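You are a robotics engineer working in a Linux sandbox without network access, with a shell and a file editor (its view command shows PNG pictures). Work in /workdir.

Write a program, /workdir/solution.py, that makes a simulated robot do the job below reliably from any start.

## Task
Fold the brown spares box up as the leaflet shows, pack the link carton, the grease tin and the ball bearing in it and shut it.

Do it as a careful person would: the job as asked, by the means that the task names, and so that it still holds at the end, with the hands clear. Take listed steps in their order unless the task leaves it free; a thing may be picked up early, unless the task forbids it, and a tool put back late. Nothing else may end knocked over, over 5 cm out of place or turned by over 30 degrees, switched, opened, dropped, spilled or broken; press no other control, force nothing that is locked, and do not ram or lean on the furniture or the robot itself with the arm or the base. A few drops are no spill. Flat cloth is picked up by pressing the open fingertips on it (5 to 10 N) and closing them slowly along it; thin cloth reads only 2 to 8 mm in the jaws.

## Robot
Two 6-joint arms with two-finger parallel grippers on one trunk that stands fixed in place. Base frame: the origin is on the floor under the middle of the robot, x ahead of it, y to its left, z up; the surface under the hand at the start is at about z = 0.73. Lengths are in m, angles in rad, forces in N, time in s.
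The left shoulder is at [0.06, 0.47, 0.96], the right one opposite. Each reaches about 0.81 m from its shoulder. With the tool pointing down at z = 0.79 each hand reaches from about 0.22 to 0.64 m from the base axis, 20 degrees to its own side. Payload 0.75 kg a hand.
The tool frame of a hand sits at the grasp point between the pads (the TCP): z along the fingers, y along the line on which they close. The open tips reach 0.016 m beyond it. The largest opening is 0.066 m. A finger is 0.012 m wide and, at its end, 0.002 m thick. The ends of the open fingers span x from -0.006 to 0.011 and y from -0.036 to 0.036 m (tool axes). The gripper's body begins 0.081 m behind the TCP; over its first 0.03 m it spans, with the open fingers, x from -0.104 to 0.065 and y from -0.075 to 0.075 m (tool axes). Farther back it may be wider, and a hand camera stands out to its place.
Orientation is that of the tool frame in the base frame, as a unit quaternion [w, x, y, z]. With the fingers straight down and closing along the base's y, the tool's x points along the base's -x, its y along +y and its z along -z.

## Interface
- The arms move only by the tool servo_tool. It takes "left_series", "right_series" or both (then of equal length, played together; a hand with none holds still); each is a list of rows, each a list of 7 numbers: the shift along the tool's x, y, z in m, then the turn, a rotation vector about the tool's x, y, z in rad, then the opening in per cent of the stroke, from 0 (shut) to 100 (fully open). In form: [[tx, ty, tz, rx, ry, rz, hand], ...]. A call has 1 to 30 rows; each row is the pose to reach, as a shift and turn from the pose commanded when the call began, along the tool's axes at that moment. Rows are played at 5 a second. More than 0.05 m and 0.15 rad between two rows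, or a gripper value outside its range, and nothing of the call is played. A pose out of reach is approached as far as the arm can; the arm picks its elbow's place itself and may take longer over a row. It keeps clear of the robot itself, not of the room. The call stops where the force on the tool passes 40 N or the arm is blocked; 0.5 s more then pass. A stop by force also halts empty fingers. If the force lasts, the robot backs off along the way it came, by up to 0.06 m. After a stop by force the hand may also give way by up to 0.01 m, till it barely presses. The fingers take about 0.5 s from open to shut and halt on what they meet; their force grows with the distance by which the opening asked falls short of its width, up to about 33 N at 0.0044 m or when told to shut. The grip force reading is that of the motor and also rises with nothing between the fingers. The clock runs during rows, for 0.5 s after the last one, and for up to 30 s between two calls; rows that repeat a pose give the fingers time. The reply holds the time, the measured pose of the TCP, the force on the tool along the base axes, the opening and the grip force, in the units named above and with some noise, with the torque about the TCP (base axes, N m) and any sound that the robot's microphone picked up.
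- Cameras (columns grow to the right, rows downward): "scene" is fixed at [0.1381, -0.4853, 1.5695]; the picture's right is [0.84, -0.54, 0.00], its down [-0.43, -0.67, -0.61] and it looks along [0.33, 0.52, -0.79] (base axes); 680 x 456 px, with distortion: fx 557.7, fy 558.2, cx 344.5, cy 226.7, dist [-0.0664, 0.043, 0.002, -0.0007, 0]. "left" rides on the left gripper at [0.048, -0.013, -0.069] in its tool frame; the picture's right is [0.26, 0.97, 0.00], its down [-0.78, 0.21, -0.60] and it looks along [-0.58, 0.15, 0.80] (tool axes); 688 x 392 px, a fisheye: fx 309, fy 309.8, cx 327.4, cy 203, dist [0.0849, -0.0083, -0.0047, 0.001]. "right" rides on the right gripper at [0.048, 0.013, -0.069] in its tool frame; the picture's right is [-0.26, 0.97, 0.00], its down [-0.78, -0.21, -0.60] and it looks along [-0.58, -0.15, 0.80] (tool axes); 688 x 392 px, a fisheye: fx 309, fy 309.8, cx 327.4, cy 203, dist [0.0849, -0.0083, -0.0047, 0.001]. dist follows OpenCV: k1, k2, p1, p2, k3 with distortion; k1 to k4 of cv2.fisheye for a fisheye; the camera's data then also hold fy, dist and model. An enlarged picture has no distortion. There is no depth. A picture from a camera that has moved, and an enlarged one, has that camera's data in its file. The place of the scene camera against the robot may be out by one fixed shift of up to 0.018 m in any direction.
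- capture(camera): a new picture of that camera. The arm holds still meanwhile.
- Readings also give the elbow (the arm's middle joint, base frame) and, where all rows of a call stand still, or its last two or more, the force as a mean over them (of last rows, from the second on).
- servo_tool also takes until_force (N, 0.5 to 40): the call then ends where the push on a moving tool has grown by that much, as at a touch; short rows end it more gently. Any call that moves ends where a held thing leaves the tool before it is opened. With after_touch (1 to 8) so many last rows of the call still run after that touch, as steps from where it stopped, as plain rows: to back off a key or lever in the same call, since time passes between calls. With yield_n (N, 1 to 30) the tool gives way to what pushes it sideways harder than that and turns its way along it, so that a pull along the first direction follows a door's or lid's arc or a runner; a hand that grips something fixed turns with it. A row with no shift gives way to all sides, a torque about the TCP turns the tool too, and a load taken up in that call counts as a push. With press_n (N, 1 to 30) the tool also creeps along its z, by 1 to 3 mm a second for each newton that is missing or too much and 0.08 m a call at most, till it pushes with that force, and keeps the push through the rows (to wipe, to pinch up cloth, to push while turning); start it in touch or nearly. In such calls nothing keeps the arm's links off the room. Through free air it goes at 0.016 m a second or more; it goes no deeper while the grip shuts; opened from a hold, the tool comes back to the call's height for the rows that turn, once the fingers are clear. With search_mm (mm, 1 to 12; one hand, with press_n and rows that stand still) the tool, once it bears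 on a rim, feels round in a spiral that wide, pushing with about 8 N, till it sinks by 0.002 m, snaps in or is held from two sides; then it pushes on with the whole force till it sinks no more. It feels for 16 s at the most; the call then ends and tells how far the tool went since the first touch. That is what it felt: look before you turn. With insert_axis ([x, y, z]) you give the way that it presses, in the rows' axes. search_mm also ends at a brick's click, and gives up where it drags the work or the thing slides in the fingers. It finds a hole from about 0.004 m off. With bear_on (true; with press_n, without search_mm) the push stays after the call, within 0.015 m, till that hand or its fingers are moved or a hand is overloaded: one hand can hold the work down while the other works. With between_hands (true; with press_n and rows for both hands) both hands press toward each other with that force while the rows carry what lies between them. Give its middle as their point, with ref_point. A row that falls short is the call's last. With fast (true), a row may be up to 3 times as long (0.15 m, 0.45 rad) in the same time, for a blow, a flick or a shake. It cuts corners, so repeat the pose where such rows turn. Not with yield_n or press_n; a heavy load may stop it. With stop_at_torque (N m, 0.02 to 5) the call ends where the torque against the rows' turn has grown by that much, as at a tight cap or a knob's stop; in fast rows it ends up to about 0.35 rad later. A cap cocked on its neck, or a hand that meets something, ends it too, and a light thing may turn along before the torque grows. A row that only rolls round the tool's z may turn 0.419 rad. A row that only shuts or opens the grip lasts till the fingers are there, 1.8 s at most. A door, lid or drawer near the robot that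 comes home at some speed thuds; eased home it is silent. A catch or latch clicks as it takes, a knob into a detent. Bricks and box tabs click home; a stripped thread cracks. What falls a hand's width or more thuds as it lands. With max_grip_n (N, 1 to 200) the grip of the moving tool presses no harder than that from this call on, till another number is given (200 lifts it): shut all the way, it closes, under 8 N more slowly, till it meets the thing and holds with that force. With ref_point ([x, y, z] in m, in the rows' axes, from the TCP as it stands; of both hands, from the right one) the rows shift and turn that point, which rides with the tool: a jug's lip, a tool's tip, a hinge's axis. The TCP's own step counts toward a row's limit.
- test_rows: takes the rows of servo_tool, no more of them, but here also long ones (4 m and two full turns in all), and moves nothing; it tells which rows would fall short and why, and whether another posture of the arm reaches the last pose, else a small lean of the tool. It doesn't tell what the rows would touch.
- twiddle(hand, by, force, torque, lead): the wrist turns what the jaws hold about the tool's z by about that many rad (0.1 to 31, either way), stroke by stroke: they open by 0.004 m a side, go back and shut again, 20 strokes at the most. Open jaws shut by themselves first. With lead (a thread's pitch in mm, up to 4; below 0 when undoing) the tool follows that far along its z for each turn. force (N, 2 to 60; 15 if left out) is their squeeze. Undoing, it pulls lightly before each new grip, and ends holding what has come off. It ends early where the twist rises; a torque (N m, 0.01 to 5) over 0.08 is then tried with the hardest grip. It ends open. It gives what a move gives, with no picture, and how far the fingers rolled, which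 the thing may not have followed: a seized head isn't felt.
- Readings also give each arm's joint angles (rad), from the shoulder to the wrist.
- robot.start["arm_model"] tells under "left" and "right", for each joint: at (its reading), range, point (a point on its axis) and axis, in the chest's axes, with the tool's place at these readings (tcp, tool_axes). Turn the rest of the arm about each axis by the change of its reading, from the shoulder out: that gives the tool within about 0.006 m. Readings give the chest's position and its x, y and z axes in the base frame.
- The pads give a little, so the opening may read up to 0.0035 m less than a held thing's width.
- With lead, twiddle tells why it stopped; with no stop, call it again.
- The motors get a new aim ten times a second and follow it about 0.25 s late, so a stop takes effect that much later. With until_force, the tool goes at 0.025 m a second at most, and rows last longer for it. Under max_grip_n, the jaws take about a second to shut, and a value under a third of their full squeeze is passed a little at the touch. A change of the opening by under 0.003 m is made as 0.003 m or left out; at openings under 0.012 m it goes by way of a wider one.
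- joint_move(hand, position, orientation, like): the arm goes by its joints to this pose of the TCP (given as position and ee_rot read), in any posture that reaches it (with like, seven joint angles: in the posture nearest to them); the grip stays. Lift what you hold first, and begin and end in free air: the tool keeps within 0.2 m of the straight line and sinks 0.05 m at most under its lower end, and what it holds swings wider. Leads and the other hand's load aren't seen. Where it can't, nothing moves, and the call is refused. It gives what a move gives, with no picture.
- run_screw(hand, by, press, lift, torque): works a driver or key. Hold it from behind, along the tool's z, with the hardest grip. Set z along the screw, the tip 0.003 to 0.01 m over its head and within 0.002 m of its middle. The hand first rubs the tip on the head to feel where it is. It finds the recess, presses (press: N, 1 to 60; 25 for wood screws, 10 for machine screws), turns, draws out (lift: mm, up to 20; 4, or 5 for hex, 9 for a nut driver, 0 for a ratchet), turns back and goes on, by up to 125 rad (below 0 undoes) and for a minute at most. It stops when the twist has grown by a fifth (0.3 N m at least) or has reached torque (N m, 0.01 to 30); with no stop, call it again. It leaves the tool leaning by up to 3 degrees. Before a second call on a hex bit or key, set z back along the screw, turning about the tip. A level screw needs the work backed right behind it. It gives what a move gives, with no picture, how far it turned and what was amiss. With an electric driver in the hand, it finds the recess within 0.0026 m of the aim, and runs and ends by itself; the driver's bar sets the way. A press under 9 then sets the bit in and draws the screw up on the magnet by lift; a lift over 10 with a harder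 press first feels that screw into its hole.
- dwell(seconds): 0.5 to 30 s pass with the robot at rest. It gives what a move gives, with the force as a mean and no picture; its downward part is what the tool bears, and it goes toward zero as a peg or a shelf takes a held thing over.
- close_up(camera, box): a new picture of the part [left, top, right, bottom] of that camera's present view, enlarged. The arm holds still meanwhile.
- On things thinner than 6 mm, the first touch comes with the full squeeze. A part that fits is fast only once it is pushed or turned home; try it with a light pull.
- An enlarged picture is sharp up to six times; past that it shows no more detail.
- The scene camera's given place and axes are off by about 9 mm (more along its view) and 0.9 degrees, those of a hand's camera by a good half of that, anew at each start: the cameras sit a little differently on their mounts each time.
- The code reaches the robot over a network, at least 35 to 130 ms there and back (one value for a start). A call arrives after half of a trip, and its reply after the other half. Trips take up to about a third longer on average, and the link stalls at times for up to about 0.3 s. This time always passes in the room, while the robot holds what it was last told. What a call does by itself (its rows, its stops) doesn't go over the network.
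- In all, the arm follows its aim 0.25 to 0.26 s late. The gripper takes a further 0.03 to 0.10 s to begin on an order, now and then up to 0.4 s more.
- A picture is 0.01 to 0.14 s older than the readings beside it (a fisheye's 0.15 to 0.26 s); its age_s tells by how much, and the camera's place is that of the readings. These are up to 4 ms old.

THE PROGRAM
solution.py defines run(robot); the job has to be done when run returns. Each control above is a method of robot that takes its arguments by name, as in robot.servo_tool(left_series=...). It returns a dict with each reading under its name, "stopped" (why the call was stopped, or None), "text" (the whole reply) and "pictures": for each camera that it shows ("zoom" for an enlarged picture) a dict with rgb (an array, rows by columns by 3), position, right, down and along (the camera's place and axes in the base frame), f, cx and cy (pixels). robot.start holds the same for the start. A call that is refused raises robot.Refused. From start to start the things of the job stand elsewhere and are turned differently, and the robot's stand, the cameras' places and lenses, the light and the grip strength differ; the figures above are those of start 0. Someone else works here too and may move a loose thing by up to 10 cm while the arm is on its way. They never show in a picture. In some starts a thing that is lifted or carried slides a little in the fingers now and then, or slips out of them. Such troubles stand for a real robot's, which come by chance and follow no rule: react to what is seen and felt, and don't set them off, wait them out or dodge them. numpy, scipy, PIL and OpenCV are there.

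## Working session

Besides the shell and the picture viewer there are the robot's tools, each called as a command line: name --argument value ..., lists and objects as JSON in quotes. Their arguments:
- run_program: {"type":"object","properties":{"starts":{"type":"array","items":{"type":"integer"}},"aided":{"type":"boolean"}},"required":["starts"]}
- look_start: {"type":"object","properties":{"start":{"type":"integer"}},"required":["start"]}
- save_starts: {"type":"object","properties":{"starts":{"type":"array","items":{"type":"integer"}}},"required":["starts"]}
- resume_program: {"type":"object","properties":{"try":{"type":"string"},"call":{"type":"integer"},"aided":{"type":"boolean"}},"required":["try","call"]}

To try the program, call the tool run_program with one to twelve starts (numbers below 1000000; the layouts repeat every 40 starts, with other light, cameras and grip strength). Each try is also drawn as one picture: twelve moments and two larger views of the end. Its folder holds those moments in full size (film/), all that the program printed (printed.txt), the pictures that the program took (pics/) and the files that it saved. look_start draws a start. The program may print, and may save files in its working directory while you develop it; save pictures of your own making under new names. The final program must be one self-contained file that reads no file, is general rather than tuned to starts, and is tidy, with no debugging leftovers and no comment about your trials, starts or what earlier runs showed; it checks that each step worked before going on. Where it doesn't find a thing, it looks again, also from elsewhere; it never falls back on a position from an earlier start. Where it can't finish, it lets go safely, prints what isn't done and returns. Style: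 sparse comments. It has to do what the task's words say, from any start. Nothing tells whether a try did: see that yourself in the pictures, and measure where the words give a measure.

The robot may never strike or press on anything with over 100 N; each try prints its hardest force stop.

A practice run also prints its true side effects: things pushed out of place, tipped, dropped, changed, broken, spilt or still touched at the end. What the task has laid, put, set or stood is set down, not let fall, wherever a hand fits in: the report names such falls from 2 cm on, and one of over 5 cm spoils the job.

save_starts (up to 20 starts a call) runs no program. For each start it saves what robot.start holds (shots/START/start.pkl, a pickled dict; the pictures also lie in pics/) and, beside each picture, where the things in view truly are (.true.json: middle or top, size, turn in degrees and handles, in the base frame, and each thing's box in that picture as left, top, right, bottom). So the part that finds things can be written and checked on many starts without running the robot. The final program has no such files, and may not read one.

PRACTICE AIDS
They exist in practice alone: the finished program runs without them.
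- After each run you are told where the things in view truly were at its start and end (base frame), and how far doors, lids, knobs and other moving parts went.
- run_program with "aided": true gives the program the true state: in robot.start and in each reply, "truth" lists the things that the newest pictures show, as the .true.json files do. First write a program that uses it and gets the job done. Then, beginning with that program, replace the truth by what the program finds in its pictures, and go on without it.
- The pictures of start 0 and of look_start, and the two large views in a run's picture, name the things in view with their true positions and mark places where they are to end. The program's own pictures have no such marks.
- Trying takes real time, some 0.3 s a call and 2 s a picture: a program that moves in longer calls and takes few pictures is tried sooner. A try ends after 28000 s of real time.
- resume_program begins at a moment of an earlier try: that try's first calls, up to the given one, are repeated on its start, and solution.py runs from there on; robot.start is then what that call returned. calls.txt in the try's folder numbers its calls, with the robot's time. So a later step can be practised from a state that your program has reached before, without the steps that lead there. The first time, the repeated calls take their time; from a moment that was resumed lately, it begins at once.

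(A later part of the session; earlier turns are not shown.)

```bash
cd /workdir && cat dev/rig.py dev/moves.py
```

```text
HANDS = ('left', 'right')
STROKE = 0.066
DOWN = np.array([0.0, 0.0, -1.0])
STIFFNESS = np.array([68.0, 240.0, 220.0, 60.0, 130.0, 30.0])
SAG = np.array([0, 2.23, 2.5, 10.7, 6.3, 0]) / 1000
PLAY = np.array([4.8, 3.0, 5.7, 2.7, 2.4, 5.4]) / 1000
DRAG = np.array([0, 1.14, 0.7, 0, 0, 0]) / 1000


class Trouble(Exception):
    pass


class Arm:
    """Turns true poses of a hand into the poses that its readings and orders use, and back."""

    def __init__(self, start, hand):
        self.hand = hand
        self.chain = Chain(start, hand)
        self.offset, self.lean, self.trim = np.zeros((3, 6))
        self.mount = MOUNT[hand]
        self.read(start)
        self.resume(start)
        self.grip = self.gap

    def read(self, reply):
        h = self.hand
        self.q = self.chain.solve(read_pose(reply, h), np.array(reply[h + '_joint angles'])[self.chain.used])[0]
        self.gap = reply[h + '_finger_gap']
        self.force = np.array(reply[h + '_force'])

    def resume(self, reply):
        self.cmd, self.goal, self.push, self.adrift = read_pose(reply, self.hand), self.pose(), np.zeros(3), True

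    def pose(self):
        return self.chain.forward(self.q + self.offset)[0]

    def orders(self, rows):
        """For rows of true pose, opening and push: what to ask of the soft joints, with a lead for their sag and friction."""
        out, lean = [], self.lean
        q = last = self.q + self.offset
        for T, gap, push in rows:
            q, miss = self.chain.solve(T, q)
            if miss > 0.004:
                raise Trouble(f'the {self.hand} hand cannot reach {T[:3, 3].round(3)}')
            torque, weight = self.chain.jacobian(q)[1][:3].T @ push, self.chain.weight(q)
            want = q + torque / STIFFNESS
            lean, last = np.clip(lean + (want - last) / 0.002, -1, 1), want
            q_cmd = want - self.offset + self.trim - SAG * weight + lean * (PLAY + DRAG * np.abs(weight - torque))
            out.append(dict(cmd=self.chain.forward(q_cmd)[0], lean=lean, goal=T, grip=gap, push=push))
        return out


class Rig:
    def __init__(self, robot):
        self.robot = robot
        self.arms = {h: Arm(robot.start, h) for h in HANDS}
        self.scene = Camera(robot.start['pictures']['scene'])
        self.scene_pose = self.scene.T
        self.reply = robot.start

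    def take(self, reply):
        self.reply = reply
        for arm in self.arms.values():
            arm.read(reply)

    def anchor(self, hand):
        """Gives the present order once more in absolute terms, so that later shifts count from a known pose."""
        arm = self.arms[hand]
        x, y, z, w = Rot.from_matrix(arm.cmd[:3, :3]).as_quat().tolist()
        self.take(self.robot.joint_move(hand=hand, position=arm.cmd[:3, 3].tolist(), orientation=[w, x, y, z],
                                        like=self.reply[hand + '_joint angles']))
        arm.adrift = False

    def play(self, paths, step=0.025, turn=0.1, hold=0, carrying=False, **options):
        """Moves the hands through equally long lists of (true pose, opening in m, push in N)."""
        rows = {h: [(self.arms[h].goal, self.arms[h].grip, self.arms[h].push)] for h in paths}
        for goals in zip(*paths.values()):
            legs = {h: (rows[h][-1], (T, rows[h][-1][1] if gap is None else gap, np.zeros(3) if push is None else np.array(push, float)))
                    for h, (T, gap, push) in zip(paths, goals)}
            n = max(max(np.linalg.norm(A[:3, 3] - B[:3, 3]) / step, np.linalg.norm(rotvec(A[:3, :3].T @ B[:3, :3])) / turn, 0.1)
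                    + np.linalg.norm(f - e) / 6 for (A, _, e), (B, _, f) in legs.values())
            n = int(np.ceil(n - 0.02))
            for h, ((A, a, e), (B, b, f)) in legs.items():
                rows[h] += [(blend(A, B, s), a + (b - a) * s, e + (f - e) * s) for s in np.arange(1, n + 1) / n]
        rows = {h: r[1:] + r[-1:] * hold for h, r in rows.items()}
        while rows[h]:
            orders = {h: self.arms[h].orders(r)[:30] for h, r in rows.items()}
            series = {}
            for h in paths:
                steps = [(inv(self.arms[h].cmd) @ o['cmd'], o['grip']) for o in orders[h]]
                series[h + '_series'] = [[*D[:3, 3].tolist(), *rotvec(D[:3, :3]).tolist(), float(np.clip(100 * gap / STROKE, 0, 100))]
                                         for D, gap in steps]
            reply = self.robot.servo_tool(**series, **options)
            short = re.search(r'.*out of reach.*', reply['text'])
            stop = reply['stopped'] or (short[0] if short else '')
            row = re.search(r'row (\d+)', stop)
            done = min(int(row[1]), len(orders[h])) if row else len(orders[h])
            self.take(reply)
            for h in paths:
                vars(self.arms[h]).update(orders[h][done - 1])
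                if stop:
                    self.arms[h].resume(reply)
            if stop and (carrying or 'left the tool' not in stop):
                raise Trouble(stop)
            rows = {h: r[min(done, len(r) - bool(stop)):] for h, r in rows.items()}

    def move(self, hand, *goals, gap=None, push=None, **options):
        self.play({hand: [g if isinstance(g, tuple) else (g, gap, push) for g in goals]}, **options)

    def settle(self, hand, T, gap=None, tolerance=0.0015, tries=2, **options):
        """Goes to a pose in free air and takes out what the arm lags."""
        arm = self.arms[hand]
        self.move(hand, T, gap=gap, **options)
        for _ in range(tries):
            if np.linalg.norm(T[:3, 3] - arm.pose()[:3, 3]) < tolerance:
                break
            arm.trim = arm.trim + 0.6 * (arm.chain.solve(T, arm.q)[0] - arm.q - arm.offset)
            self.move(hand, T)

    def hand_picture(self, hand):
        cam = Camera(self.robot.capture(camera=hand)['pictures'][hand])
        arm = self.arms[hand]
        cam.T = arm.pose() @ arm.mount
        return cam

    def scene_picture(self, centre=None, width=None):
        """The scene camera's picture, or the part of it that shows this width round a point."""
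        if centre is None:
            cam = Camera(self.robot.capture(camera='scene')['pictures']['scene'])
        else:
            rows, cols = self.scene.rgb.shape[:2]
            u, v = self.scene.pixels(apply(inv(self.scene_pose), centre))
            w = min(width * self.scene.f[0] / np.linalg.norm(self.scene_pose[:3, 3] - centre), cols) / 2
            h = w * rows / cols
            u, v = np.clip(u, w, cols - w), np.clip(v, h, rows - h)
            box = [int(u - w), int(v - h), int(u + w), int(v + h)]
            cam = Camera(self.robot.close_up(camera='scene', box=box)['pictures']['zoom'])
        cam.T = self.scene_pose
        return cam
AX, AY = np.array([1.0, 0.0, 0.0]), np.array([0.0, 1.0, 0.0])
WRIST, REACH = 0.216, 0.565
ACROSS = {'left': AX, 'right': -AX}


def stance(close, tilt=0.0, lean=0.0):
    """Tool axes that close along close, with the hand tilted to its camera's side and then leant toward close."""
    R = axes(DOWN, close)
    return rot(np.cross(UP, close), lean) @ rot(np.cross(UP, R[:, 0]), tilt) @ R


def fingertip(R, k, gap):
    """From the TCP to the middle of finger k's end (0: between the fingers), at the height of its lower corner."""
    return R @ [0.0033, k * gap / 2, TIP] - UP * 0.00485 * abs(R[2, 0])


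class Hands(Rig):
    """Moves that are given in mm in the box's frame."""

    def at(self, p, R, k=0, gap=0.0):
        return self.box @ frame(R, np.asarray(p, float) / 1000 - fingertip(R, k, gap))

    def tip(self, hand, k=0):
        T = inv(self.box) @ self.arms[hand].pose()
        return (T[:3, 3] + fingertip(T[:3, :3], k, self.arms[hand].gap)) * 1000

    def force(self, f):
        return self.box[:3, :3] @ np.asarray(f, float)

    def travel(self, hand, T, gap=None, height=0.11):
        """Up, across and down to a pose."""
        arm = self.arms[hand]
        up, over = (frame(A[:3, :3], [*A[:2, 3], max(TABLE + height, A[2, 3])]) for A in (arm.goal, T))
        arm.trim = np.zeros(6)
        if arm.adrift:
            self.move(hand, up)
            self.anchor(hand)
        self.move(hand, (up, None, None), (over, gap, None), (T, gap, None), step=0.03)

    def park(self, *hands):
        for hand in hands:
            self.travel(hand, PARK[hand], STROKE, 0.16)

    def press(self, hand, T, force, gap=None):
        """Sets the fingertips down where T expects the surface, and bears on it."""
        arm = self.arms[hand]
        self.travel(hand, frame(p=UP * 0.025) @ T, gap)
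        self.settle(hand, frame(p=UP * 0.007) @ T)
        self.move(hand, frame(p=DOWN * 0.002) @ T, step=0.005, hold=1)
        C = frame(T[:3, :3], arm.pose()[:3, 3])
        if force:
            self.move(hand, C, push=DOWN * force, hold=1)
        return C

    def lift_off(self, hand, by=0.02):
        arm = self.arms[hand]
        C = frame(arm.goal[:3, :3], arm.pose()[:3, 3])
        self.move(hand, C, frame(p=UP * by) @ C, step=0.012)

    def drag(self, hand, goal, spot=(0, 30), tilt=20):
        """Slides the box to a pose under two fingertips."""
        self.hold(hand, spot, stance(ACROSS[hand], tilt), 10, STROKE)
        self.slide(goal)
        self.lift_off(hand)

    def slide(self, goal):
        hand, force, held = self.holder
        way = goal[:3, 3] - self.box[:3, 3]
        self.move(hand, goal @ inv(held), push=DOWN * 10 + 4.5 * way / max(np.linalg.norm(way), 0.01), step=0.012, turn=0.04, hold=1)
        self.move(hand, goal @ inv(held), push=DOWN * force, hold=1)
        self.follow()

    def follow(self):
        hand, _, held = self.holder
        B = self.arms[hand].pose() @ held
        self.box = planar(*B[:2, 3], yaw_of(B))

    def pry(self, hand, close, hinge, out, length, tilt=0, turn=42):
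        """Raises a flat panel: one finger bears on the card behind the crease, the other squeezes the edge, and the hand rolls."""
        arm, out = self.arms[hand], np.asarray(out, float)
        k = -int(np.sign(np.dot(close, out)))
        span = min(length + 15, 66) / 1000
        spot = np.r_[hinge, CARD] + (length - span * 1000) * out
        load = DOWN * 18 - self.force(out * 3)

        def pose(lean, gap, shift=(0, 0, 0)):
            return self.at(spot + shift, stance(close, tilt, k * lean), k, gap)

        self.press(hand, pose(-4.5, span, 6 * out + 2 * UP), 0, span)
        self.move(hand, pose(-4.5, span, 2 * UP), step=0.003, hold=1)
        self.move(hand, pose(-2.2, span), gap=span, push=load, hold=1)
        self.move(hand, pose(-2.2, span - 0.002), gap=0, push=load, hold=4, max_grip_n=12)
        spot, held = self.tip(hand, k), arm.gap
        for leans, pace in (((4, 10, 16), 0.015), ((25, 34, turn), 0.035)):
            if arm.gap * 1000 < length + 3:
                break
            self.move(hand, *[pose(a, held - 0.001 * length * (a / 140) ** 2) for a in leans], gap=0, push=load, turn=pace)
        R = arm.goal[:3, :3]
        T = frame(R, apply(self.box, self.tip(hand, k) / 1000) - fingertip(R, k, STROKE))
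        self.move(hand, T, gap=STROKE, push=DOWN * 5, hold=1, max_grip_n=200)
        self.move(hand, T @ frame(p=[0, 0, -0.03]), step=0.012)

    def stick(self, hand, p, least=0):
        """A stance for this point: the hand is tilted toward its own shoulder as far as its reach asks."""
        d = apply(inv(self.box), self.arms[hand].chain.shoulder) - np.asarray(p, float) / 1000
        for tilt in range(least, 50, 2):
            R = stance([d[1], -d[0], 0], tilt)
            if np.linalg.norm(d + R[:, 2] * WRIST) < REACH:
                break
        return R

    def against(self, name, angles, spot, R, k=0, gap=0.0, level=False):
        """The pose in which finger k (0: both) just touches the outside of a panel, its tip level with a spot of it."""
        F = panel_frames(angles)[name]
        T = frame(R, apply(F, np.r_[spot, 0] / 1000) - R @ [0.0033, k * gap / 2, TIP])
        V = np.array([finger_hull(gap, side) for side in ([k] if k else [-1, 1])])
        s = np.linspace(0, 1, 40)[:, None, None, None]
        P = apply(inv(F) @ T, (V[:, :4] * (1 - s) + V[:, 4:8] * s).reshape(-1, 3))
        way = -unit(F[:3, 2] * [1, 1, not level])
        hull = ConvexHull(np.array(PANELS[name][3]) / 1000).equations
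        faces = np.vstack([np.insert(hull, 2, 0, axis=1), [0, 0, -1, 0]])
        depth = -(P @ faces[:, :3].T + faces[:, 3])
        shift = (depth / np.maximum(faces[:, :3] @ F[:3, :3].T @ way, 1e-6))[depth[:, :-1].min(1) > 0].min(1).max()
        return self.box @ frame(p=shift * way) @ T

    def hold(self, hand, spot, R, force=20, gap=0.0):
        self.press(hand, self.at([*spot, CARD], R), force, gap)
        self.holder = (hand, force, inv(self.arms[hand].pose()) @ self.box)

    def work(self, hand, rows, **options):
        """Moves one hand through rows of (pose, opening, push) while the holding hand bears against the push."""
        other, force, _ = self.holder
        stay = self.arms[other].goal
        self.play({hand: rows, other: [(stay, None, DOWN * force - (0 if f is None else f * [0.7, 0.7, 0])) for _, _, f in rows]}, **options)
        self.follow()
```

```bash
cd /workdir && cat dev/pack.py dev/job.py dev/lid.py
```

```text
class Packer(Hands):
    def fingers_at(self, p, height, R):
        return frame(R, [*p[:2], TABLE + height] - fingertip(R, 0, 0))

    def rake(self, name, goal):
        """Slides a thing over the table under two fingertips."""
        start = self.things[name][:2, 3]
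        way = np.r_[goal - start, 0]
        d = self.arms['right'].chain.shoulder - [*start, TABLE + HEIGHT]
        for tilt in range(0, 44, 2):
            R = stance([d[1], -d[0], 0], tilt)
            if np.linalg.norm(d + R[:, 2] * WRIST) < REACH - 0.01:
                break
        C = self.press('right', self.fingers_at(start, HEIGHT, R), 5, 0.028)
        self.move('right', frame(p=way) @ C, push=DOWN * 6 + 2.5 * unit(way), step=0.012, hold=1)
        self.lift_off('right')

    def grasp(self, name):
        T = self.things[name]
        R = stance(T[:3, 1] * np.sign(T[1, 1]) if name == CARTON else AY)
        self.travel('right', self.fingers_at(T[:3, 3], HEIGHT + 0.03, R), STROKE)
        self.settle('right', self.fingers_at(T[:3, 3], HEIGHT + 0.008, R))
        self.move('right', self.fingers_at(T[:3, 3], 0.002, R), step=0.008, hold=1)
        self.move('right', self.arms['right'].goal, gap=0, hold=6, max_grip_n=THINGS[name]['grip'])
        return abs(self.arms['right'].gap - THINGS[name]['size'][1]) < 0.005

    def put_in(self, name):
        spot, R = THINGS[name]['spot'], stance(AY)
        start = self.arms['right'].goal
        self.move('right', frame(p=UP * 0.08) @ start, self.at([*spot, 82], R), step=0.015, turn=0.07, carrying=True)
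        self.move('right', self.at([*spot, 28], R), step=0.012, carrying=True)
        self.move('right', self.at([*spot, 4], R), step=0.006, hold=1, carrying=True)
        self.move('right', self.arms['right'].goal, gap=THINGS[name]['size'][1] + 0.009, hold=2, max_grip_n=200)
        self.move('right', self.at([*spot, 82], R), step=0.02)
CREASE = 0.0016


class Job(Packer):
    def fold_side(self, s, top=152, wait=10):
        """Over-bends a side that already stands off the table. CREASE is a crease's torque per degree of the bend."""
        name = 'side+' if s > 0 else 'side-'
        self.hold('right', (-22 * s, -50), stance(-AX, 42), gap=STROKE)
        R = stance(AX, 22, 8 * s)
        now = self.angles[name]

        def row(a, extra=0.7):
            c, z = np.cos(np.radians(a)), np.sin(np.radians(a))
            inward = np.array([-s * z, 0, c])
            if a <= 90:
                p = np.array([s * (81.5 + 50 * c), 20, 1.5 + 50 * z]) - 1.5 * inward + 10 * unit(R[:, 2] * [1, 0, 1])
            else:
                p = np.array([s * (81.5 + 40 * c), 20, 1.5 + 40 * z]) - 1.5 * inward
            load = min(CREASE * a, 0.0034 * (a - now)) / 0.045 + extra * np.clip(a - 135, 0, 14)
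            return self.at(p, R, s, STROKE), STROKE, self.force(inward * max(load, 0))

        start = frame(p=self.force([s * 0.014, 0, 0])) @ row(now)[0]
        self.travel('left', start, STROKE)
        self.work('left', [row(a) for a in np.linspace(now, 110, 7)], step=0.01)
        self.work('left', [row(a) for a in np.linspace(120, top, 4)], step=0.008, hold=1)
        self.peek('top', 'left', s)
        if wait:
            self.take(self.robot.dwell(seconds=wait))
            self.peek('waited', 'left', s)
        self.work('left', [row(a, 0) for a in (135, 115, 95)] + [(row(70)[0], STROKE, None)], step=0.014)

    def fold_ear(self, hand, name, top=140):
        """A pad pushes the ear in near the floor, where it hardly leans on the side; then the shut fingers over-bend it."""
        s, end = (1 if name[-1] == '+' else -1), (1 if name[0] == 'b' else -1)
        sense = int(ACROSS[hand][0])

        def row(a, load=1.0):
            angles = {**self.angles, name: a}
            late = np.clip((a - 40) / 50, 0, 1)
            R = stance(ACROSS[hand], 25 if hand == 'left' else 40, -sense * (2 + 14 * late * (s > 0)))
            gap = 0.03 * np.clip((115 - a) / 30, 0, 1)
            spot = (s * (95 + 10 * late), end * (127 - 4 * late))
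            T = self.against(name, angles, spot, R, s * sense * (a < 85), gap, level=True)
            return T, gap, self.force(panel_frames(angles)[name][:3, 2] * load * np.clip((a - now) / 50, 0, 1.5))

        now = self.angles.get(name, 0)
        self.travel(hand, frame(p=self.force([s * 0.012, 0, 0])) @ row(now)[0], 0.03)
        self.work(hand, [row(a) for a in np.linspace(now, top, 12)], step=0.012, hold=2)
        self.peek('top', hand)
        self.work(hand, [(row(a, 0)[0], 0.0, None) for a in (115, 90)], step=0.016)
        self.move(hand, frame(p=self.force([0, end * 0.02, 0])) @ self.arms[hand].goal)

    def crease_inner(self, x=-28, tilt=0):
        """Bends the inner wall's two stiff creases while the front wall is held flat."""
        def row(bend, lean, gap, load):
            angles = dict(top=0.7 * bend, inner=0.3 * bend)
            T = self.against('inner', angles, (x, -179), stance(AY, tilt, -lean), -1, gap)
            return T, gap, self.force(panel_frames(angles)['inner'][:3, 2] * load)

        self.hold('left', (10, -108), stance(AX, 42), 25)
        edge = on_panel('inner', 0, -190, self.angles, 0) * 1000
        R = stance(AY, tilt, -32)
        self.travel('right', self.at([x, edge[1] - 9, 12], R, -1, STROKE), STROKE)
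        self.settle('right', self.at([x, edge[1] - 7, 2], R, -1, STROKE))
        under = self.at([x, edge[1] + 0.6 * edge[2], 2], R, -1, STROKE), STROKE, None
        path = [(30, 36, 0.06, 2), (45, 42, 0.045, 3), (60, 46, 0.03, 4), (80, 48, 0.018, 5), (100, 48, 0.015, 6), (120, 48, 0.015, 7), (135, 48, 0.015, 8)]
        self.work('right', [under] + [row(*p) for p in path], step=0.008, hold=2)
        self.peek('top', 'right', -1, 0.3, (0, -100, 30))
        self.work('right', [row(bend, 48, gap, 0) for bend, gap in ((110, 0.015), (80, 0.018), (55, 0.03))], step=0.012)

    def lift_front(self, x=-10, tilt=20, top=76):
        """Takes the upright inner wall between the fingers and pulls the front wall off the table by it."""
        bend, inner = self.angles['top'] + self.angles['inner'], self.angles['inner']

        def row(front, gap, load):
            slope = bend + front * (98 - bend) / top
            angles = dict(front=front, top=slope - front - inner, inner=inner)
            p = on_panel('inner', x, -170, angles) * 1000
            return self.at(p, stance(AY, tilt, slope - 90)), gap, self.force(panel_frames(angles)['front'][:3, 2] * load)

        start = row(self.angles.get('front', 0), 0.03, 0)[0]
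        self.travel('right', start @ frame(p=[0, 0, -0.035]), 0.03)
        self.work('right', [(start, 0.03, None)], step=0.012)
        self.work('right', [(start, 0.0, None)], hold=4, max_grip_n=20)
        self.work('right', [row(a, 0.0, 5) for a in np.linspace(10, top, 6)], step=0.008, hold=1)
        self.peek('lift', 'right', 0, 0.3, (0, -100, 30))
        self.work('right', [row(a, 0.0, 0) for a in (60, 38)], step=0.012)
        self.work('right', [row(38, 0.04, 0)], hold=1, max_grip_n=200)
        self.move('right', row(38, 0.04, 0)[0] @ frame(p=[0, 0, -0.04]))

    def roll_in(self, x=-25, tilt=25):
        """The upper finger leans the inner wall over, the lower one stands the front up behind it; then they squeeze."""
        def row(front, slope, lean, spare, load):
            bend = slope - front
            angles = dict(front=front, top=min(0.8 * bend, 92), inner=max(0.2 * bend, bend - 92))
            F, R = panel_frames(angles), stance(AY, tilt * (1 - lean / 48), -lean)
            tip = on_panel('inner', x, -178, angles, 0)
            wall = (apply(F['front'], [[x / 1000, y, 0] for y in np.linspace(-0.138, -0.09, 49)]) - tip) @ R
            gap = np.clip(-wall[wall[:, 2] < max(wall[0, 2] + 1e-4, 0), 1].min() + spare / 1000, 0, STROKE)
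            return self.against('inner', angles, (x, -178), R, 1, gap), gap, self.force(load)

        front, bend = self.angles['front'], self.angles['top'] + self.angles['inner']
        first = row(front, front + bend, 48, 30, (0, 0, 0))
        self.travel('right', frame(p=self.force([0, -0.012, 0])) @ first[0], first[1])
        self.work('right', [first, row(front + 10, 122, 48, 25, (0, 2, -1)), row(50, 140, 48, 15, (0, 2, -2)), row(54, 154, 48, 8, (0, 2, -3))], step=0.01)
        path = [(56, 157, 48, 0, (0, 3, -2)), (72, 159, 48, 0, (0, 4, -1)), (87, 163, 46, 0, (0, 5, 0)), (88, 178, 38, 0, (0, 4, -2)), (88, 195, 27, 0, (0, 4, -5)),
                (89, 215, 14, 0, (0, 3, -6)), (89, 238, 4, 0, (0, 3, -3)), (90, 258, 2, 0, (0, 3, 0)), (90, 270, 1, -2, (0, 3, 0))]
        for p in path:
            self.work('right', [row(*p)], step=0.008, hold=1)
            self.peek(str(p[:2]), 'right', 1, 0.3, (0, -80, 40))
class Lid(Job):
    def fold_up(self, name, along, R, gap, top, wait=0):
        """Over-bends a panel that already stands off the table. CREASE is a crease's torque per degree of the bend."""
        _, hinge, axis, outline, _ = PANELS[name]
        out = np.array([-axis[1], axis[0]])
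        width = np.max((np.array(outline) - hinge) @ out)
        k, now = int(np.sign(R[:2, 1] @ out)), self.angles[name]

        def row(a, extra=0.7):
            spot = hinge + np.abs(axis) * along + out * (width - min(10 / np.sin(np.radians(min(a, 90))), 22))
            load = min(CREASE * a, 0.0034 * (a - now)) * 1000 / (width - 5) + extra * np.clip(a - 135, 0, 14)
            push = panel_frames({name: a})[name][:3, 2] * max(load, 0)
            return self.against(name, {name: a}, spot, R, k, gap, level=a < 90), gap, self.force(push)

        self.travel('left', frame(p=self.force([*out * 0.014, 0])) @ row(now)[0], gap)
        self.work('left', [row(a) for a in np.linspace(now, min(top, 110), 7)], step=0.01)
        self.work('left', [row(a) for a in np.linspace(min(top, 120), top, 4)], step=0.008, hold=1)
        if wait:
            self.take(self.robot.dwell(seconds=wait))
        self.peek('top', 'left', k, 0.35, (0, 240, 20))
        self.work('left', [row(a, 0) for a in np.linspace(top - 20, top - 55, 3)] + [(row(top - 85)[0], gap, None)], step=0.014)

    def grip_front(self, x=-30):
        R = stance(AY, 35)
        self.travel('right', self.at([x, -83, 68], R), 0.035)
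        self.settle('right', self.at([x, -83, 60], R))
        self.move('right', self.at([x, -83, 28], R), step=0.012, hold=1)
        self.move('right', self.arms['right'].goal, gap=0, hold=4, max_grip_n=20)
        self.holder = ('right', 4, inv(self.arms['right'].pose()) @ self.box)

    def lift_lid(self, top=56):
        """Takes the flap between the fingers and pulls the back wall and the lid off the table by it."""
        def row(rise, gap, load=0.0):
            flap = min(self.angles['flap'], 104 - rise)
            angles = dict(back=0.85 * rise, lid=0.15 * rise, flap=flap)
            p = on_panel('flap', 0, 322, angles) * 1000
            return self.at(p, stance(AY, 10, 90 - rise - flap)), gap, self.force(panel_frames(angles)['lid'][:3, 2] * load)

        self.travel('left', row(0, 0.03)[0] @ frame(p=[0, 0, -0.035]), 0.03)
        self.work('left', [row(0, 0.03)], step=0.012, hold=1)
        self.work('left', [row(0, 0)], hold=4, max_grip_n=12)
        self.work('left', [row(a, 0, 1.5) for a in np.linspace(8, top, 6)], step=0.012, hold=2)
        self.peek('lifted', 'left', 0, 0.45, (0, 120, 60))
        self.work('left', [row(a, 0) for a in np.linspace(top - 10, 24, 3)], step=0.015)
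        self.work('left', [row(22, 0.03)], hold=1, max_grip_n=200)
        self.move('left', self.arms['left'].goal @ frame(p=[0, 0, -0.04]))

    def lid_row(self, rise, load=1.5, gap=0.04):
        back = min(0.72 * rise, 90)
        angles = dict(back=back, lid=rise - back)
        R = stance(AX, np.interp(rise, (20, 50, 130, 165, 180), (60, 66, 60, 50, 43)))
        T = self.against('lid', angles, (0, np.interp(rise, (20, 60, 125, 150), (280, 262, 250, 228))), R, 0, gap)
        return T, gap, self.force(panel_frames(angles)['lid'][:3, 2] * load)

    def pinch_ear(self, name, tilt=25):
        """One finger takes the ear round till it can be squeezed flat against its side."""
        s, R = (1 if name[-1] == "+" else -1), stance(AX, tilt)

        def row(a):
            gap = (9 + 46 * np.sin(np.radians(a))) / 1000
            return self.against(name, {**self.angles, name: a}, (s * 100, 128), R, -s, gap, level=True), gap, None

        first = row(self.angles[name] - 12)
        self.travel('left', first[0], first[1])
        self.work('left', [row(a) for a in (85, 105, 125, 145)], step=0.012)
        self.work('left', [(self.at([s * 78, 41, 20], R), 0.0, None)], step=0.008, hold=8, max_grip_n=10)
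        self.peek('pinched', 'left', 0, 0.3, (0, 80, 30))
        self.work('left', [row(a) for a in (145, 120, 100, 80)], step=0.014, max_grip_n=200)

    def tuck(self):
        """One right finger keeps the lid down, the other bends the springy flap in; the left hand stands behind the box."""
        def tips(gape, flap):
            angles = dict(back=90, lid=90 - gape, flap=flap)
            return on_panel('lid', 0, 272, angles, 0) * 1000, on_panel('flap', 0, 321, angles, 0) * 1000

        def row(upper, lower, load=0.0, down=1.5):
            _, y, z = upper - lower
            gap = np.hypot(y, z) / 1000
            return self.at(lower, stance(AY, 0, -np.degrees(np.arctan2(z, y))), -1, gap), gap, self.force([0, load, -down])

        def both(*path, **options):
            self.play({'right': [row(*tips(gape, flap), load) for gape, flap, load in path],
                       'left': [(stop, 0.05, self.force([0, -load, 0])) for _, _, load in path]}, step=0.005, turn=0.06, hold=1, **options)

        now = self.angles['flap']
        first = row(*tips(28, now - 10))
        self.travel('right', frame(p=UP * 0.02) @ first[0], first[1], 0.16)
        self.move('right', row(*tips(23, now)), step=0.008, hold=1)
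        self.peek('engaged', 'right', 0, 0.3, (0, -20, 60))
        stop = self.against('back', dict(back=90), (0, 126), stance(AX, 48), 0, 0.05)
        self.move('left', frame(p=self.force([0, 0.02, 0.02])) @ self.arms['left'].goal, frame(p=self.force([0, 0.025, 0.045])) @ stop,
                  frame(p=self.force([0, 0.02, 0])) @ stop, gap=0.05)
        self.move('left', stop, step=0.008, hold=1)
        self.peek('behind', 'left', 0, 0.3, (0, -20, 60))
        load = 2.5
        both((21, 85, 1.5), (19, 100, 2), (18, 112, load))
        for _ in range(4):
            short = self.tip('left')[1] - self.tip('right', -1)[1] - (91.3 - tips(18, 112)[1][1])
            self.peek(f'short {short:.1f}', 'right', -1, 0.3, (0, -20, 60))
            if short < 2:
                break
            load += min(0.5 * short, 2.5)
            both((18, 112, load))
        both((13, 108, load), (9.5, 104, load))
        self.peek('tuck', 'right', -1, 0.3, (0, -20, 60))
        rest = np.array([0, -86, 57])
        self.play({'right': [row(tips(gape, 90)[0], rest, 0, 3) for gape in (7, 0)], 'left': [(stop, None, None)] * 2}, step=0.005, turn=0.06, hold=2)
        self.peek('shut', 'right', 1, 0.3, (0, -20, 60))
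```

```bash
cd /workdir && cat dev/lab.py dev/e17.py cm.py t3.py an.py mont.py; ls dev runs | head -120
```

```text
import pickle, time, os
SHORT = lambda n: n.replace('brown spares box ', '').replace('left', 'L').replace('right', 'R').replace(' ', '')
np.set_printoptions(suppress=True, linewidth=200)

class Spy:
    """Development wrapper: counts calls and keeps the truth."""
    def __init__(self, robot):
        self._r, self.start, self.n, self.truth, self.log, self.seen = robot, robot.start, 0, {}, [], []
        self.Refused = robot.Refused
        self._note(robot.start, 'start', {})
    def _note(self, r, name, kw):
        if r.get('truth'):
            self.seen = r['truth']
            for t in r['truth']: self.truth[t['name']] = t
        self.log.append((self.n, name, kw, {k: v for k, v in r.items() if k != 'pictures'}))
    def __getattr__(self, name):
        def call(**kw):
            r = getattr(self._r, name)(**kw); self.n += 1; self._note(r, name, kw)
            for line in r['text'].split('\n'):
                if line and not re.match(r'(time|left_|right_|chest|.*joints allow|.*times; it has|.*picture|.*\.png)', line): print('  TEXT', self.n, line[:260])
            return r
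        return call

def guarded(f):
    def run(robot):
        try: f(robot)
        except Trouble as e: print('TROUBLE', e)
    return run

class Lab(Lid):
    def checkpoint(self, name):
        d = {k: v for k, v in self.__dict__.items() if k not in ('robot', 'reply', 'arms', 'scene')}
        d['_arms'] = {h: {k: (v.__dict__ if k in ('chain', 'lens') else v) for k, v in a.__dict__.items()} for h, a in self.arms.items()}
        d['_scene'], d['_n'], d['_truth'] = self.scene.__dict__, self.robot.n, self.robot.truth
        pickle.dump(d, open(f'ck_{name}.pkl', 'wb')); print('checkpoint', name, 'call', self.robot.n)
    @classmethod
    def restore(cls, robot, path):
        d = pickle.load(open(path, 'rb')); g = cls.__new__(cls)
        def mk(c, dd):
            o = c.__new__(c); o.__dict__.update(dd); return o
        g.__dict__.update({k: v for k, v in d.items() if k[0] != '_'})
        g.robot, g.reply, g.scene = Spy(robot), robot.start, mk(Camera, d['_scene'])
        g.robot.n = d['_n']; g.robot.truth = {**d['_truth'], **g.robot.truth}
        g.arms = {h: mk(Arm, {k: mk(Chain, v) if k == 'chain' else mk(Camera, v) if k == 'lens' else v for k, v in a.items()}) for h, a in d['_arms'].items()}
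        for a in g.arms.values(): a.adrift = getattr(a, 'adrift', True)
        if not hasattr(g, 'gauge'): g.gauge = g.box @ inv(g.true_box())
        return g
    def dump(self):
        pickle.dump(self.robot.log, open('log.pkl', 'wb'))
    def true_box(self):
        b = self.robot.truth['brown spares box']
        return getattr(self, 'gauge', np.eye(4)) @ planar(b['centre'][0], b['centre'][1], b['yaw'])
    def look(self, tag='', h=None, k=0, size=0.5, at=(0, 0, 30), keep=False):
        seen = []
        for c, w in ((at, size),):
            self.scene_picture(apply(self.box, np.array(c) / 1000), w); seen += self.robot.seen
        b = inv(self.box) @ self.true_box(); B = self.robot.truth['brown spares box']
        now = {NAMES[t['name'][17:]]: t['now'] for t in seen if 'now' in t and t['name'][17:] in NAMES}
        self.angles = {**getattr(self, 'angles', {}), **now}
        print(tag, '' if h is None else f"tip {self.tip(h, k).round(1)} F {self.arms[h].force} gap {self.arms[h].gap * 1000:.0f}", '|',
              ' '.join(f'{n}={v:.0f}' for n, v in sorted(now.items()) if abs(v) > 1.5 and n[:4] not in self.mute), '?' * (14 - len(now)), '| off', (b[:2, 3] * 1000).round(0), round(yaw_of(b)),
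              f"z{B['centre'][2] * 1000 - 731:.0f} tilt{B['tilt']}" if B['tilt'] or B['centre'][2] > 0.7325 else '')
        if not keep: self.box = self.true_box()
    def see_things(self, tag=''):
        self.things = {}
        for n in THINGS:
            t = self.robot.truth[n]
            self.scene_picture(np.array(t['centre']), 0.25); t = self.robot.truth[n]
            self.things[n] = self.gauge @ planar(*t['centre'][:2], t['yaw'])
        print(tag, [(self.robot.truth[n]['centre'], self.robot.truth[n]['yaw']) for n in THINGS])
    trace = ''; mute = ()
    def tipzoom(self, h, k, w=60):
        a = self.arms[h]; u, v = a.lens.pixels(apply(inv(a.mount), [0.003, k * a.gap / 2, TIP]))
        self.robot.close_up(camera=h, box=[int(u - w), int(v - w * .6), int(u + w), int(v + w * .6)])
    def play(self, paths, **kw):
        try: super().play(paths, **kw)
        finally:
            for h in paths:
                if h[0] in self.trace:
                    a = self.arms[h]; R = (inv(self.box) @ a.pose())[:3, :3]; e = np.degrees(rotvec(a.goal[:3, :3].T @ a.pose()[:3, :3]))
                    f = lambda v: ','.join(f'{x:.1f}' for x in v)
                    print(f"   {self.robot.n}{h[0]} {f(self.tip(h, -1))} / {f(self.tip(h, 1))} g{a.gap * 1000:.1f}/{self.reply[h + '_grip_force']:.0f} F{','.join(f'{x:.0f}' for x in a.force)} d{','.join(f'{x:.0f}' for x in (a.pose() - a.goal)[:3, 3] * 1000)} r{f(e)}")
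    def peek(self, *a, **k): self.look(*a, keep=True, **k)
NAMES = {'left side': 'side-', 'right side': 'side+', 'left front ear': 'fear-', 'right front ear': 'fear+', 'left back ear': 'bear-', 'right back ear': 'bear+',
         'front wall': 'front', 'wall top': 'top', 'inner wall': 'inner', 'back wall': 'back', 'lid': 'lid', 'lid flap': 'flap', 'left lid wing': 'wing-', 'right lid wing': 'wing+'}
@guarded
def run(robot):
    g = Lab.restore(robot, '/workdir/runs/063_start12/ck_over.pkl'); g.mute = ('side', 'fear', 'top', 'inne', 'fron', 'bear')
    g.move('left', g.lid_row(152), step=0.01, hold=1); g.look('152', size=0.3, at=(0, 0, 60))
    g.trace = 'r'
    g.tuck()
    g.checkpoint('tucked'); g.trace = ''
    g.lift_off('right'); g.move('left', frame(p=[0, 0.03, 0]) @ g.arms['left'].goal); g.look('off', size=0.3, at=(0, 0, 60), keep=True)
    g.take(g.robot.dwell(seconds=20)); g.look('later', size=0.3, at=(0, 0, 60), keep=True)
"""Offline clearance model of the two grippers (dev only)."""
import pickle, numpy as np
from scipy.spatial import ConvexHull, cKDTree
from solution import *
np.set_printoptions(suppress=True, linewidth=200, precision=2)
def cube(x, y, z): return np.array([(a, b, c) for a in x for b in y for c in z]) / 1000
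def parts(h, gap):
    k = -1 if h == 'left' else 1
    return dict(fa=finger_hull(gap, -1), fb=finger_hull(gap, 1), bar=cube((-30, 30), (-75, 75), (-80, -112)), motor=cube((-35, 35), (-35, 35), (-110, -225)),
                dummy=cube((-106, -30), (-24, 24), (-95, -145)), cam=cube((30, 66), (13 * k - 20, 13 * k + 20), (-62, -105)))
rng = np.random.default_rng(0)
def surf(V, n=900):
    H = ConvexHull(V); tri = V[H.simplices]; a = np.linalg.norm(np.cross(tri[:, 1] - tri[:, 0], tri[:, 2] - tri[:, 0]), axis=1)
    t = tri[rng.choice(len(tri), n, p=a / a.sum())]; w = rng.dirichlet([0.6] * 3, n)
    return np.vstack([(t * w[..., None]).sum(1), V])
def dist(A, B):
    d = cKDTree(surf(A)).query(surf(B))[0].min()
    e = ConvexHull(A).equations; inside = (surf(B) @ e[:, :3].T + e[:, 3]).max(1).min()
    return inside if inside < 0 else d
def clear(L, gl, Rr, gr):
    out = sorted((round(dist(apply(L, a), apply(Rr, b)) * 1000), n, m) for n, a in parts('left', gl).items() for m, b in parts('right', gr).items())
    return out[:2]
def card(h, T, gap, box, angles, skip=()):
    F = panel_frames(angles); out = []
    for name, p in PANELS.items():
        if name in skip: continue
        V = apply(box @ F[name], np.array([(x, y, z) for x, y in p[3] for z in (0, 3)]) / 1000)
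        out += [(round(dist(apply(T, a), V) * 1000), n, name) for n, a in parts(h, gap).items()]
    return sorted(out)[:4]
def low(h, T, gap): return sorted((round((apply(T, a)[:, 2].min() - TABLE) * 1000), n) for n, a in parts(h, gap).items() if n[0] != 'f')[:2]
st = pickle.load(open('shots/12/start.pkl', 'rb'))
C = {h: Chain(st, h) for h in HANDS}
Q0 = {h: C[h].solve(PARK[h], np.array(st[h + '_joint angles'])[C[h].used])[0] for h in HANDS}
def ik(h, T):
    q = Q0[h]
    for s in np.linspace(0, 1, 12): q, m = C[h].solve(blend(PARK[h], T, s), q)
    return q.round(2).tolist(), round(m, 4), round(np.linalg.norm(apply(T, [0, 0, -0.2]) - C[h].shoulder), 3)
def at(box, p, R, k=0, gap=0.0): return box @ frame(R, np.asarray(p, float) / 1000 - fingertip(R, k, gap))
class Dry(Lid if "Lid" in globals() else Job):
    """Plays ops without a robot and reports the least clearances."""
    def __init__(self, box, angles):
        class R_: start = st
        super().__init__(R_()); self.anchor = lambda h: None; self.box, self.angles = box, dict(angles); self.worst = []
        for h, a in self.arms.items(): a.goal, a.grip, a.q = PARK[h], STROKE, Q0[h]
    def play(self, paths, **kw):
        for goals in zip(*paths.values()):
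            for h, (T, gap, push) in zip(paths, goals):
                a = self.arms[h]
                miss = 0
                for s in np.linspace(0.1, 1, 10):
                    a.q, m = a.chain.solve(blend(a.goal, T, s), a.q); miss = max(miss, m); self.worst += [('q5', round(a.q[4], 2), h), ('miss', -round(m, 3), h)]
                a.goal, a.grip = T, a.grip if gap is None else gap; a.gap = a.grip
                d = np.linalg.norm(apply(T, [0, 0, -0.2]) - a.chain.shoulder)
                self.worst += [('reach', -round(d, 3), h), ('q5', round(abs(a.q[4]), 2), h), ('q6', -round(abs(a.q[5]), 2), h), ('low', *low(h, T, a.grip)[0], h)]
            L, R = self.arms['left'], self.arms['right']
            if np.linalg.norm(L.goal[:3, 3] - R.goal[:3, 3]) < 0.3: self.worst.append(('hands', *clear(L.goal, L.grip, R.goal, R.grip)[0], self.tip('right').round()))
    def peek(self, *a, **k): pass
    def report(self, tag):
        print(tag, [min((w for w in self.worst if w[0] == k), key=lambda w: w[1], default=None) for k in ('miss', 'reach', 'q5', 'q6', 'low', 'hands')]); self.worst = []
        for h, a in self.arms.items(): a.goal, a.grip, a.q = PARK[h], STROKE, Q0[h]
np.set_printoptions(legacy='1.25')
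from cm import *
A={'side+':90,'side-':90,'bear+':90,'bear-':90,'fear+':90,'fear-':90,'inner':90,'top':90,'front':90,'wing+':98,'wing-':98,'flap':51}
for yc in (-0.126,):
  B=planar(0.378,yc,-4)
  d=Dry(B,A)
  d.move('left',d.lid_row(152)); d.tuck(); print(d.tip('left'),d.tip('right'),d.arms['right'].q);d.report(yc)
import sys,json,glob,pickle
exec(open('/workdir/dev/core.py').read())
np.set_printoptions(suppress=True,linewidth=200,precision=4)
def load(path):
    d=json.load(open(path[:-4]+'.json')); d['rgb']=cv2.imread(path)[:,:,::-1].copy(); return Camera(d)
def rectify(cam,B,xr,yr,s,z=0.003):
    Y,X=np.meshgrid(np.arange(*yr,1/s),np.arange(*xr,1/s))
    P=apply(B,np.stack([X/1000,Y/1000,np.full_like(X,z)],-1))
    uv=cam.project(P).astype(np.float32)
    return cv2.remap(cam.rgb,uv[...,0],uv[...,1],cv2.INTER_CUBIC)
import sys,cv2,numpy as np,glob
def montage(files,cols=3,w=680,out='pics/m.png'):
    ims=[]
    for f in files:
        i=cv2.imread(f) if isinstance(f,str) else f
        i=cv2.resize(i,(w,int(i.shape[0]*w/i.shape[1])),interpolation=cv2.INTER_AREA)
        if isinstance(f,str): cv2.putText(i,f.split('/')[-1][:-4],(4,16),0,0.5,(0,255,255),1)
        ims.append(i)
    rows=[]
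    for r in range(0,len(ims),cols):
        row=ims[r:r+cols]; h=max(i.shape[0] for i in row)
        row=[np.pad(i,((0,h-i.shape[0]),(0,0),(0,0))) for i in row]
        row+= [np.zeros((h,w,3),np.uint8)]*(cols-len(row))
        rows.append(np.hstack(row))
    cv2.imwrite(out,np.vstack(rows))
if __name__=='__main__':
    run=sorted(glob.glob(f'runs/*{sys.argv[1]}_start*'))[-1] if sys.argv[1]!='-' else sorted(glob.glob('runs/*'))[-1]
    fs=sorted(f for f in glob.glob(run+'/pics/*.png') if not f.split('/')[-1].startswith('000'))
    sel=sys.argv[2] if len(sys.argv)>2 else ':'
    cols=int(sys.argv[3]) if len(sys.argv)>3 else 3
    w=int(sys.argv[4]) if len(sys.argv)>4 else 600
    if len(sys.argv)>5: fs=[f for f in fs if sys.argv[5] in f.split('/')[-1]]
    fs=eval(f'fs[{sel}]') if ':' in sel else [fs[int(i)] for i in sel.split(',')]
    montage(fs,cols,w)
dev:
calib.py
core.py
e1.py
e10.py
e11.py
e12.py
e13.py
e14.py
e15.py
e16.py
e17.py
e18.py
e2.py
e3.py
e4.py
e5.py
e6.py
e7.py
e8.py
e9.py
job.py
kin.py
lab.py
lid.py
model.py
moves.py
pack.py
rig.py
rig0.py
rig1.py
rig2.py
vision.py

runs:
003_start7
004_start7
005_start0
006_start0
007_start0
008_start0
008_start12
009_start12
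010_start12
011_start12
012_start12
013_start12
014_start12
015_start12
016_start12
017_start12
018_start12
019_start12
020_start12
021_start12
022_start12
023_start12
024_start12
025_start12
026_start12
027_start12
028_start12
029_start12
030_start12
031_start12
032_start12
033_start12
034_start12
035_start12
036_start12
037_start12
038_start12
039_start12
040_start12
041_start12
042_start12
043_start12
044_start12
045_start12
046_start12
047_start12
048_start12
049_start12
050_start12
051_start12
052_start12
053_start12
054_start12
055_start12
056_start12
057_start12
058_start12
059_start12
060_start12
061_start12
061_start21
061_start3
061_start7
062_start12
063_start12
064_start12
```

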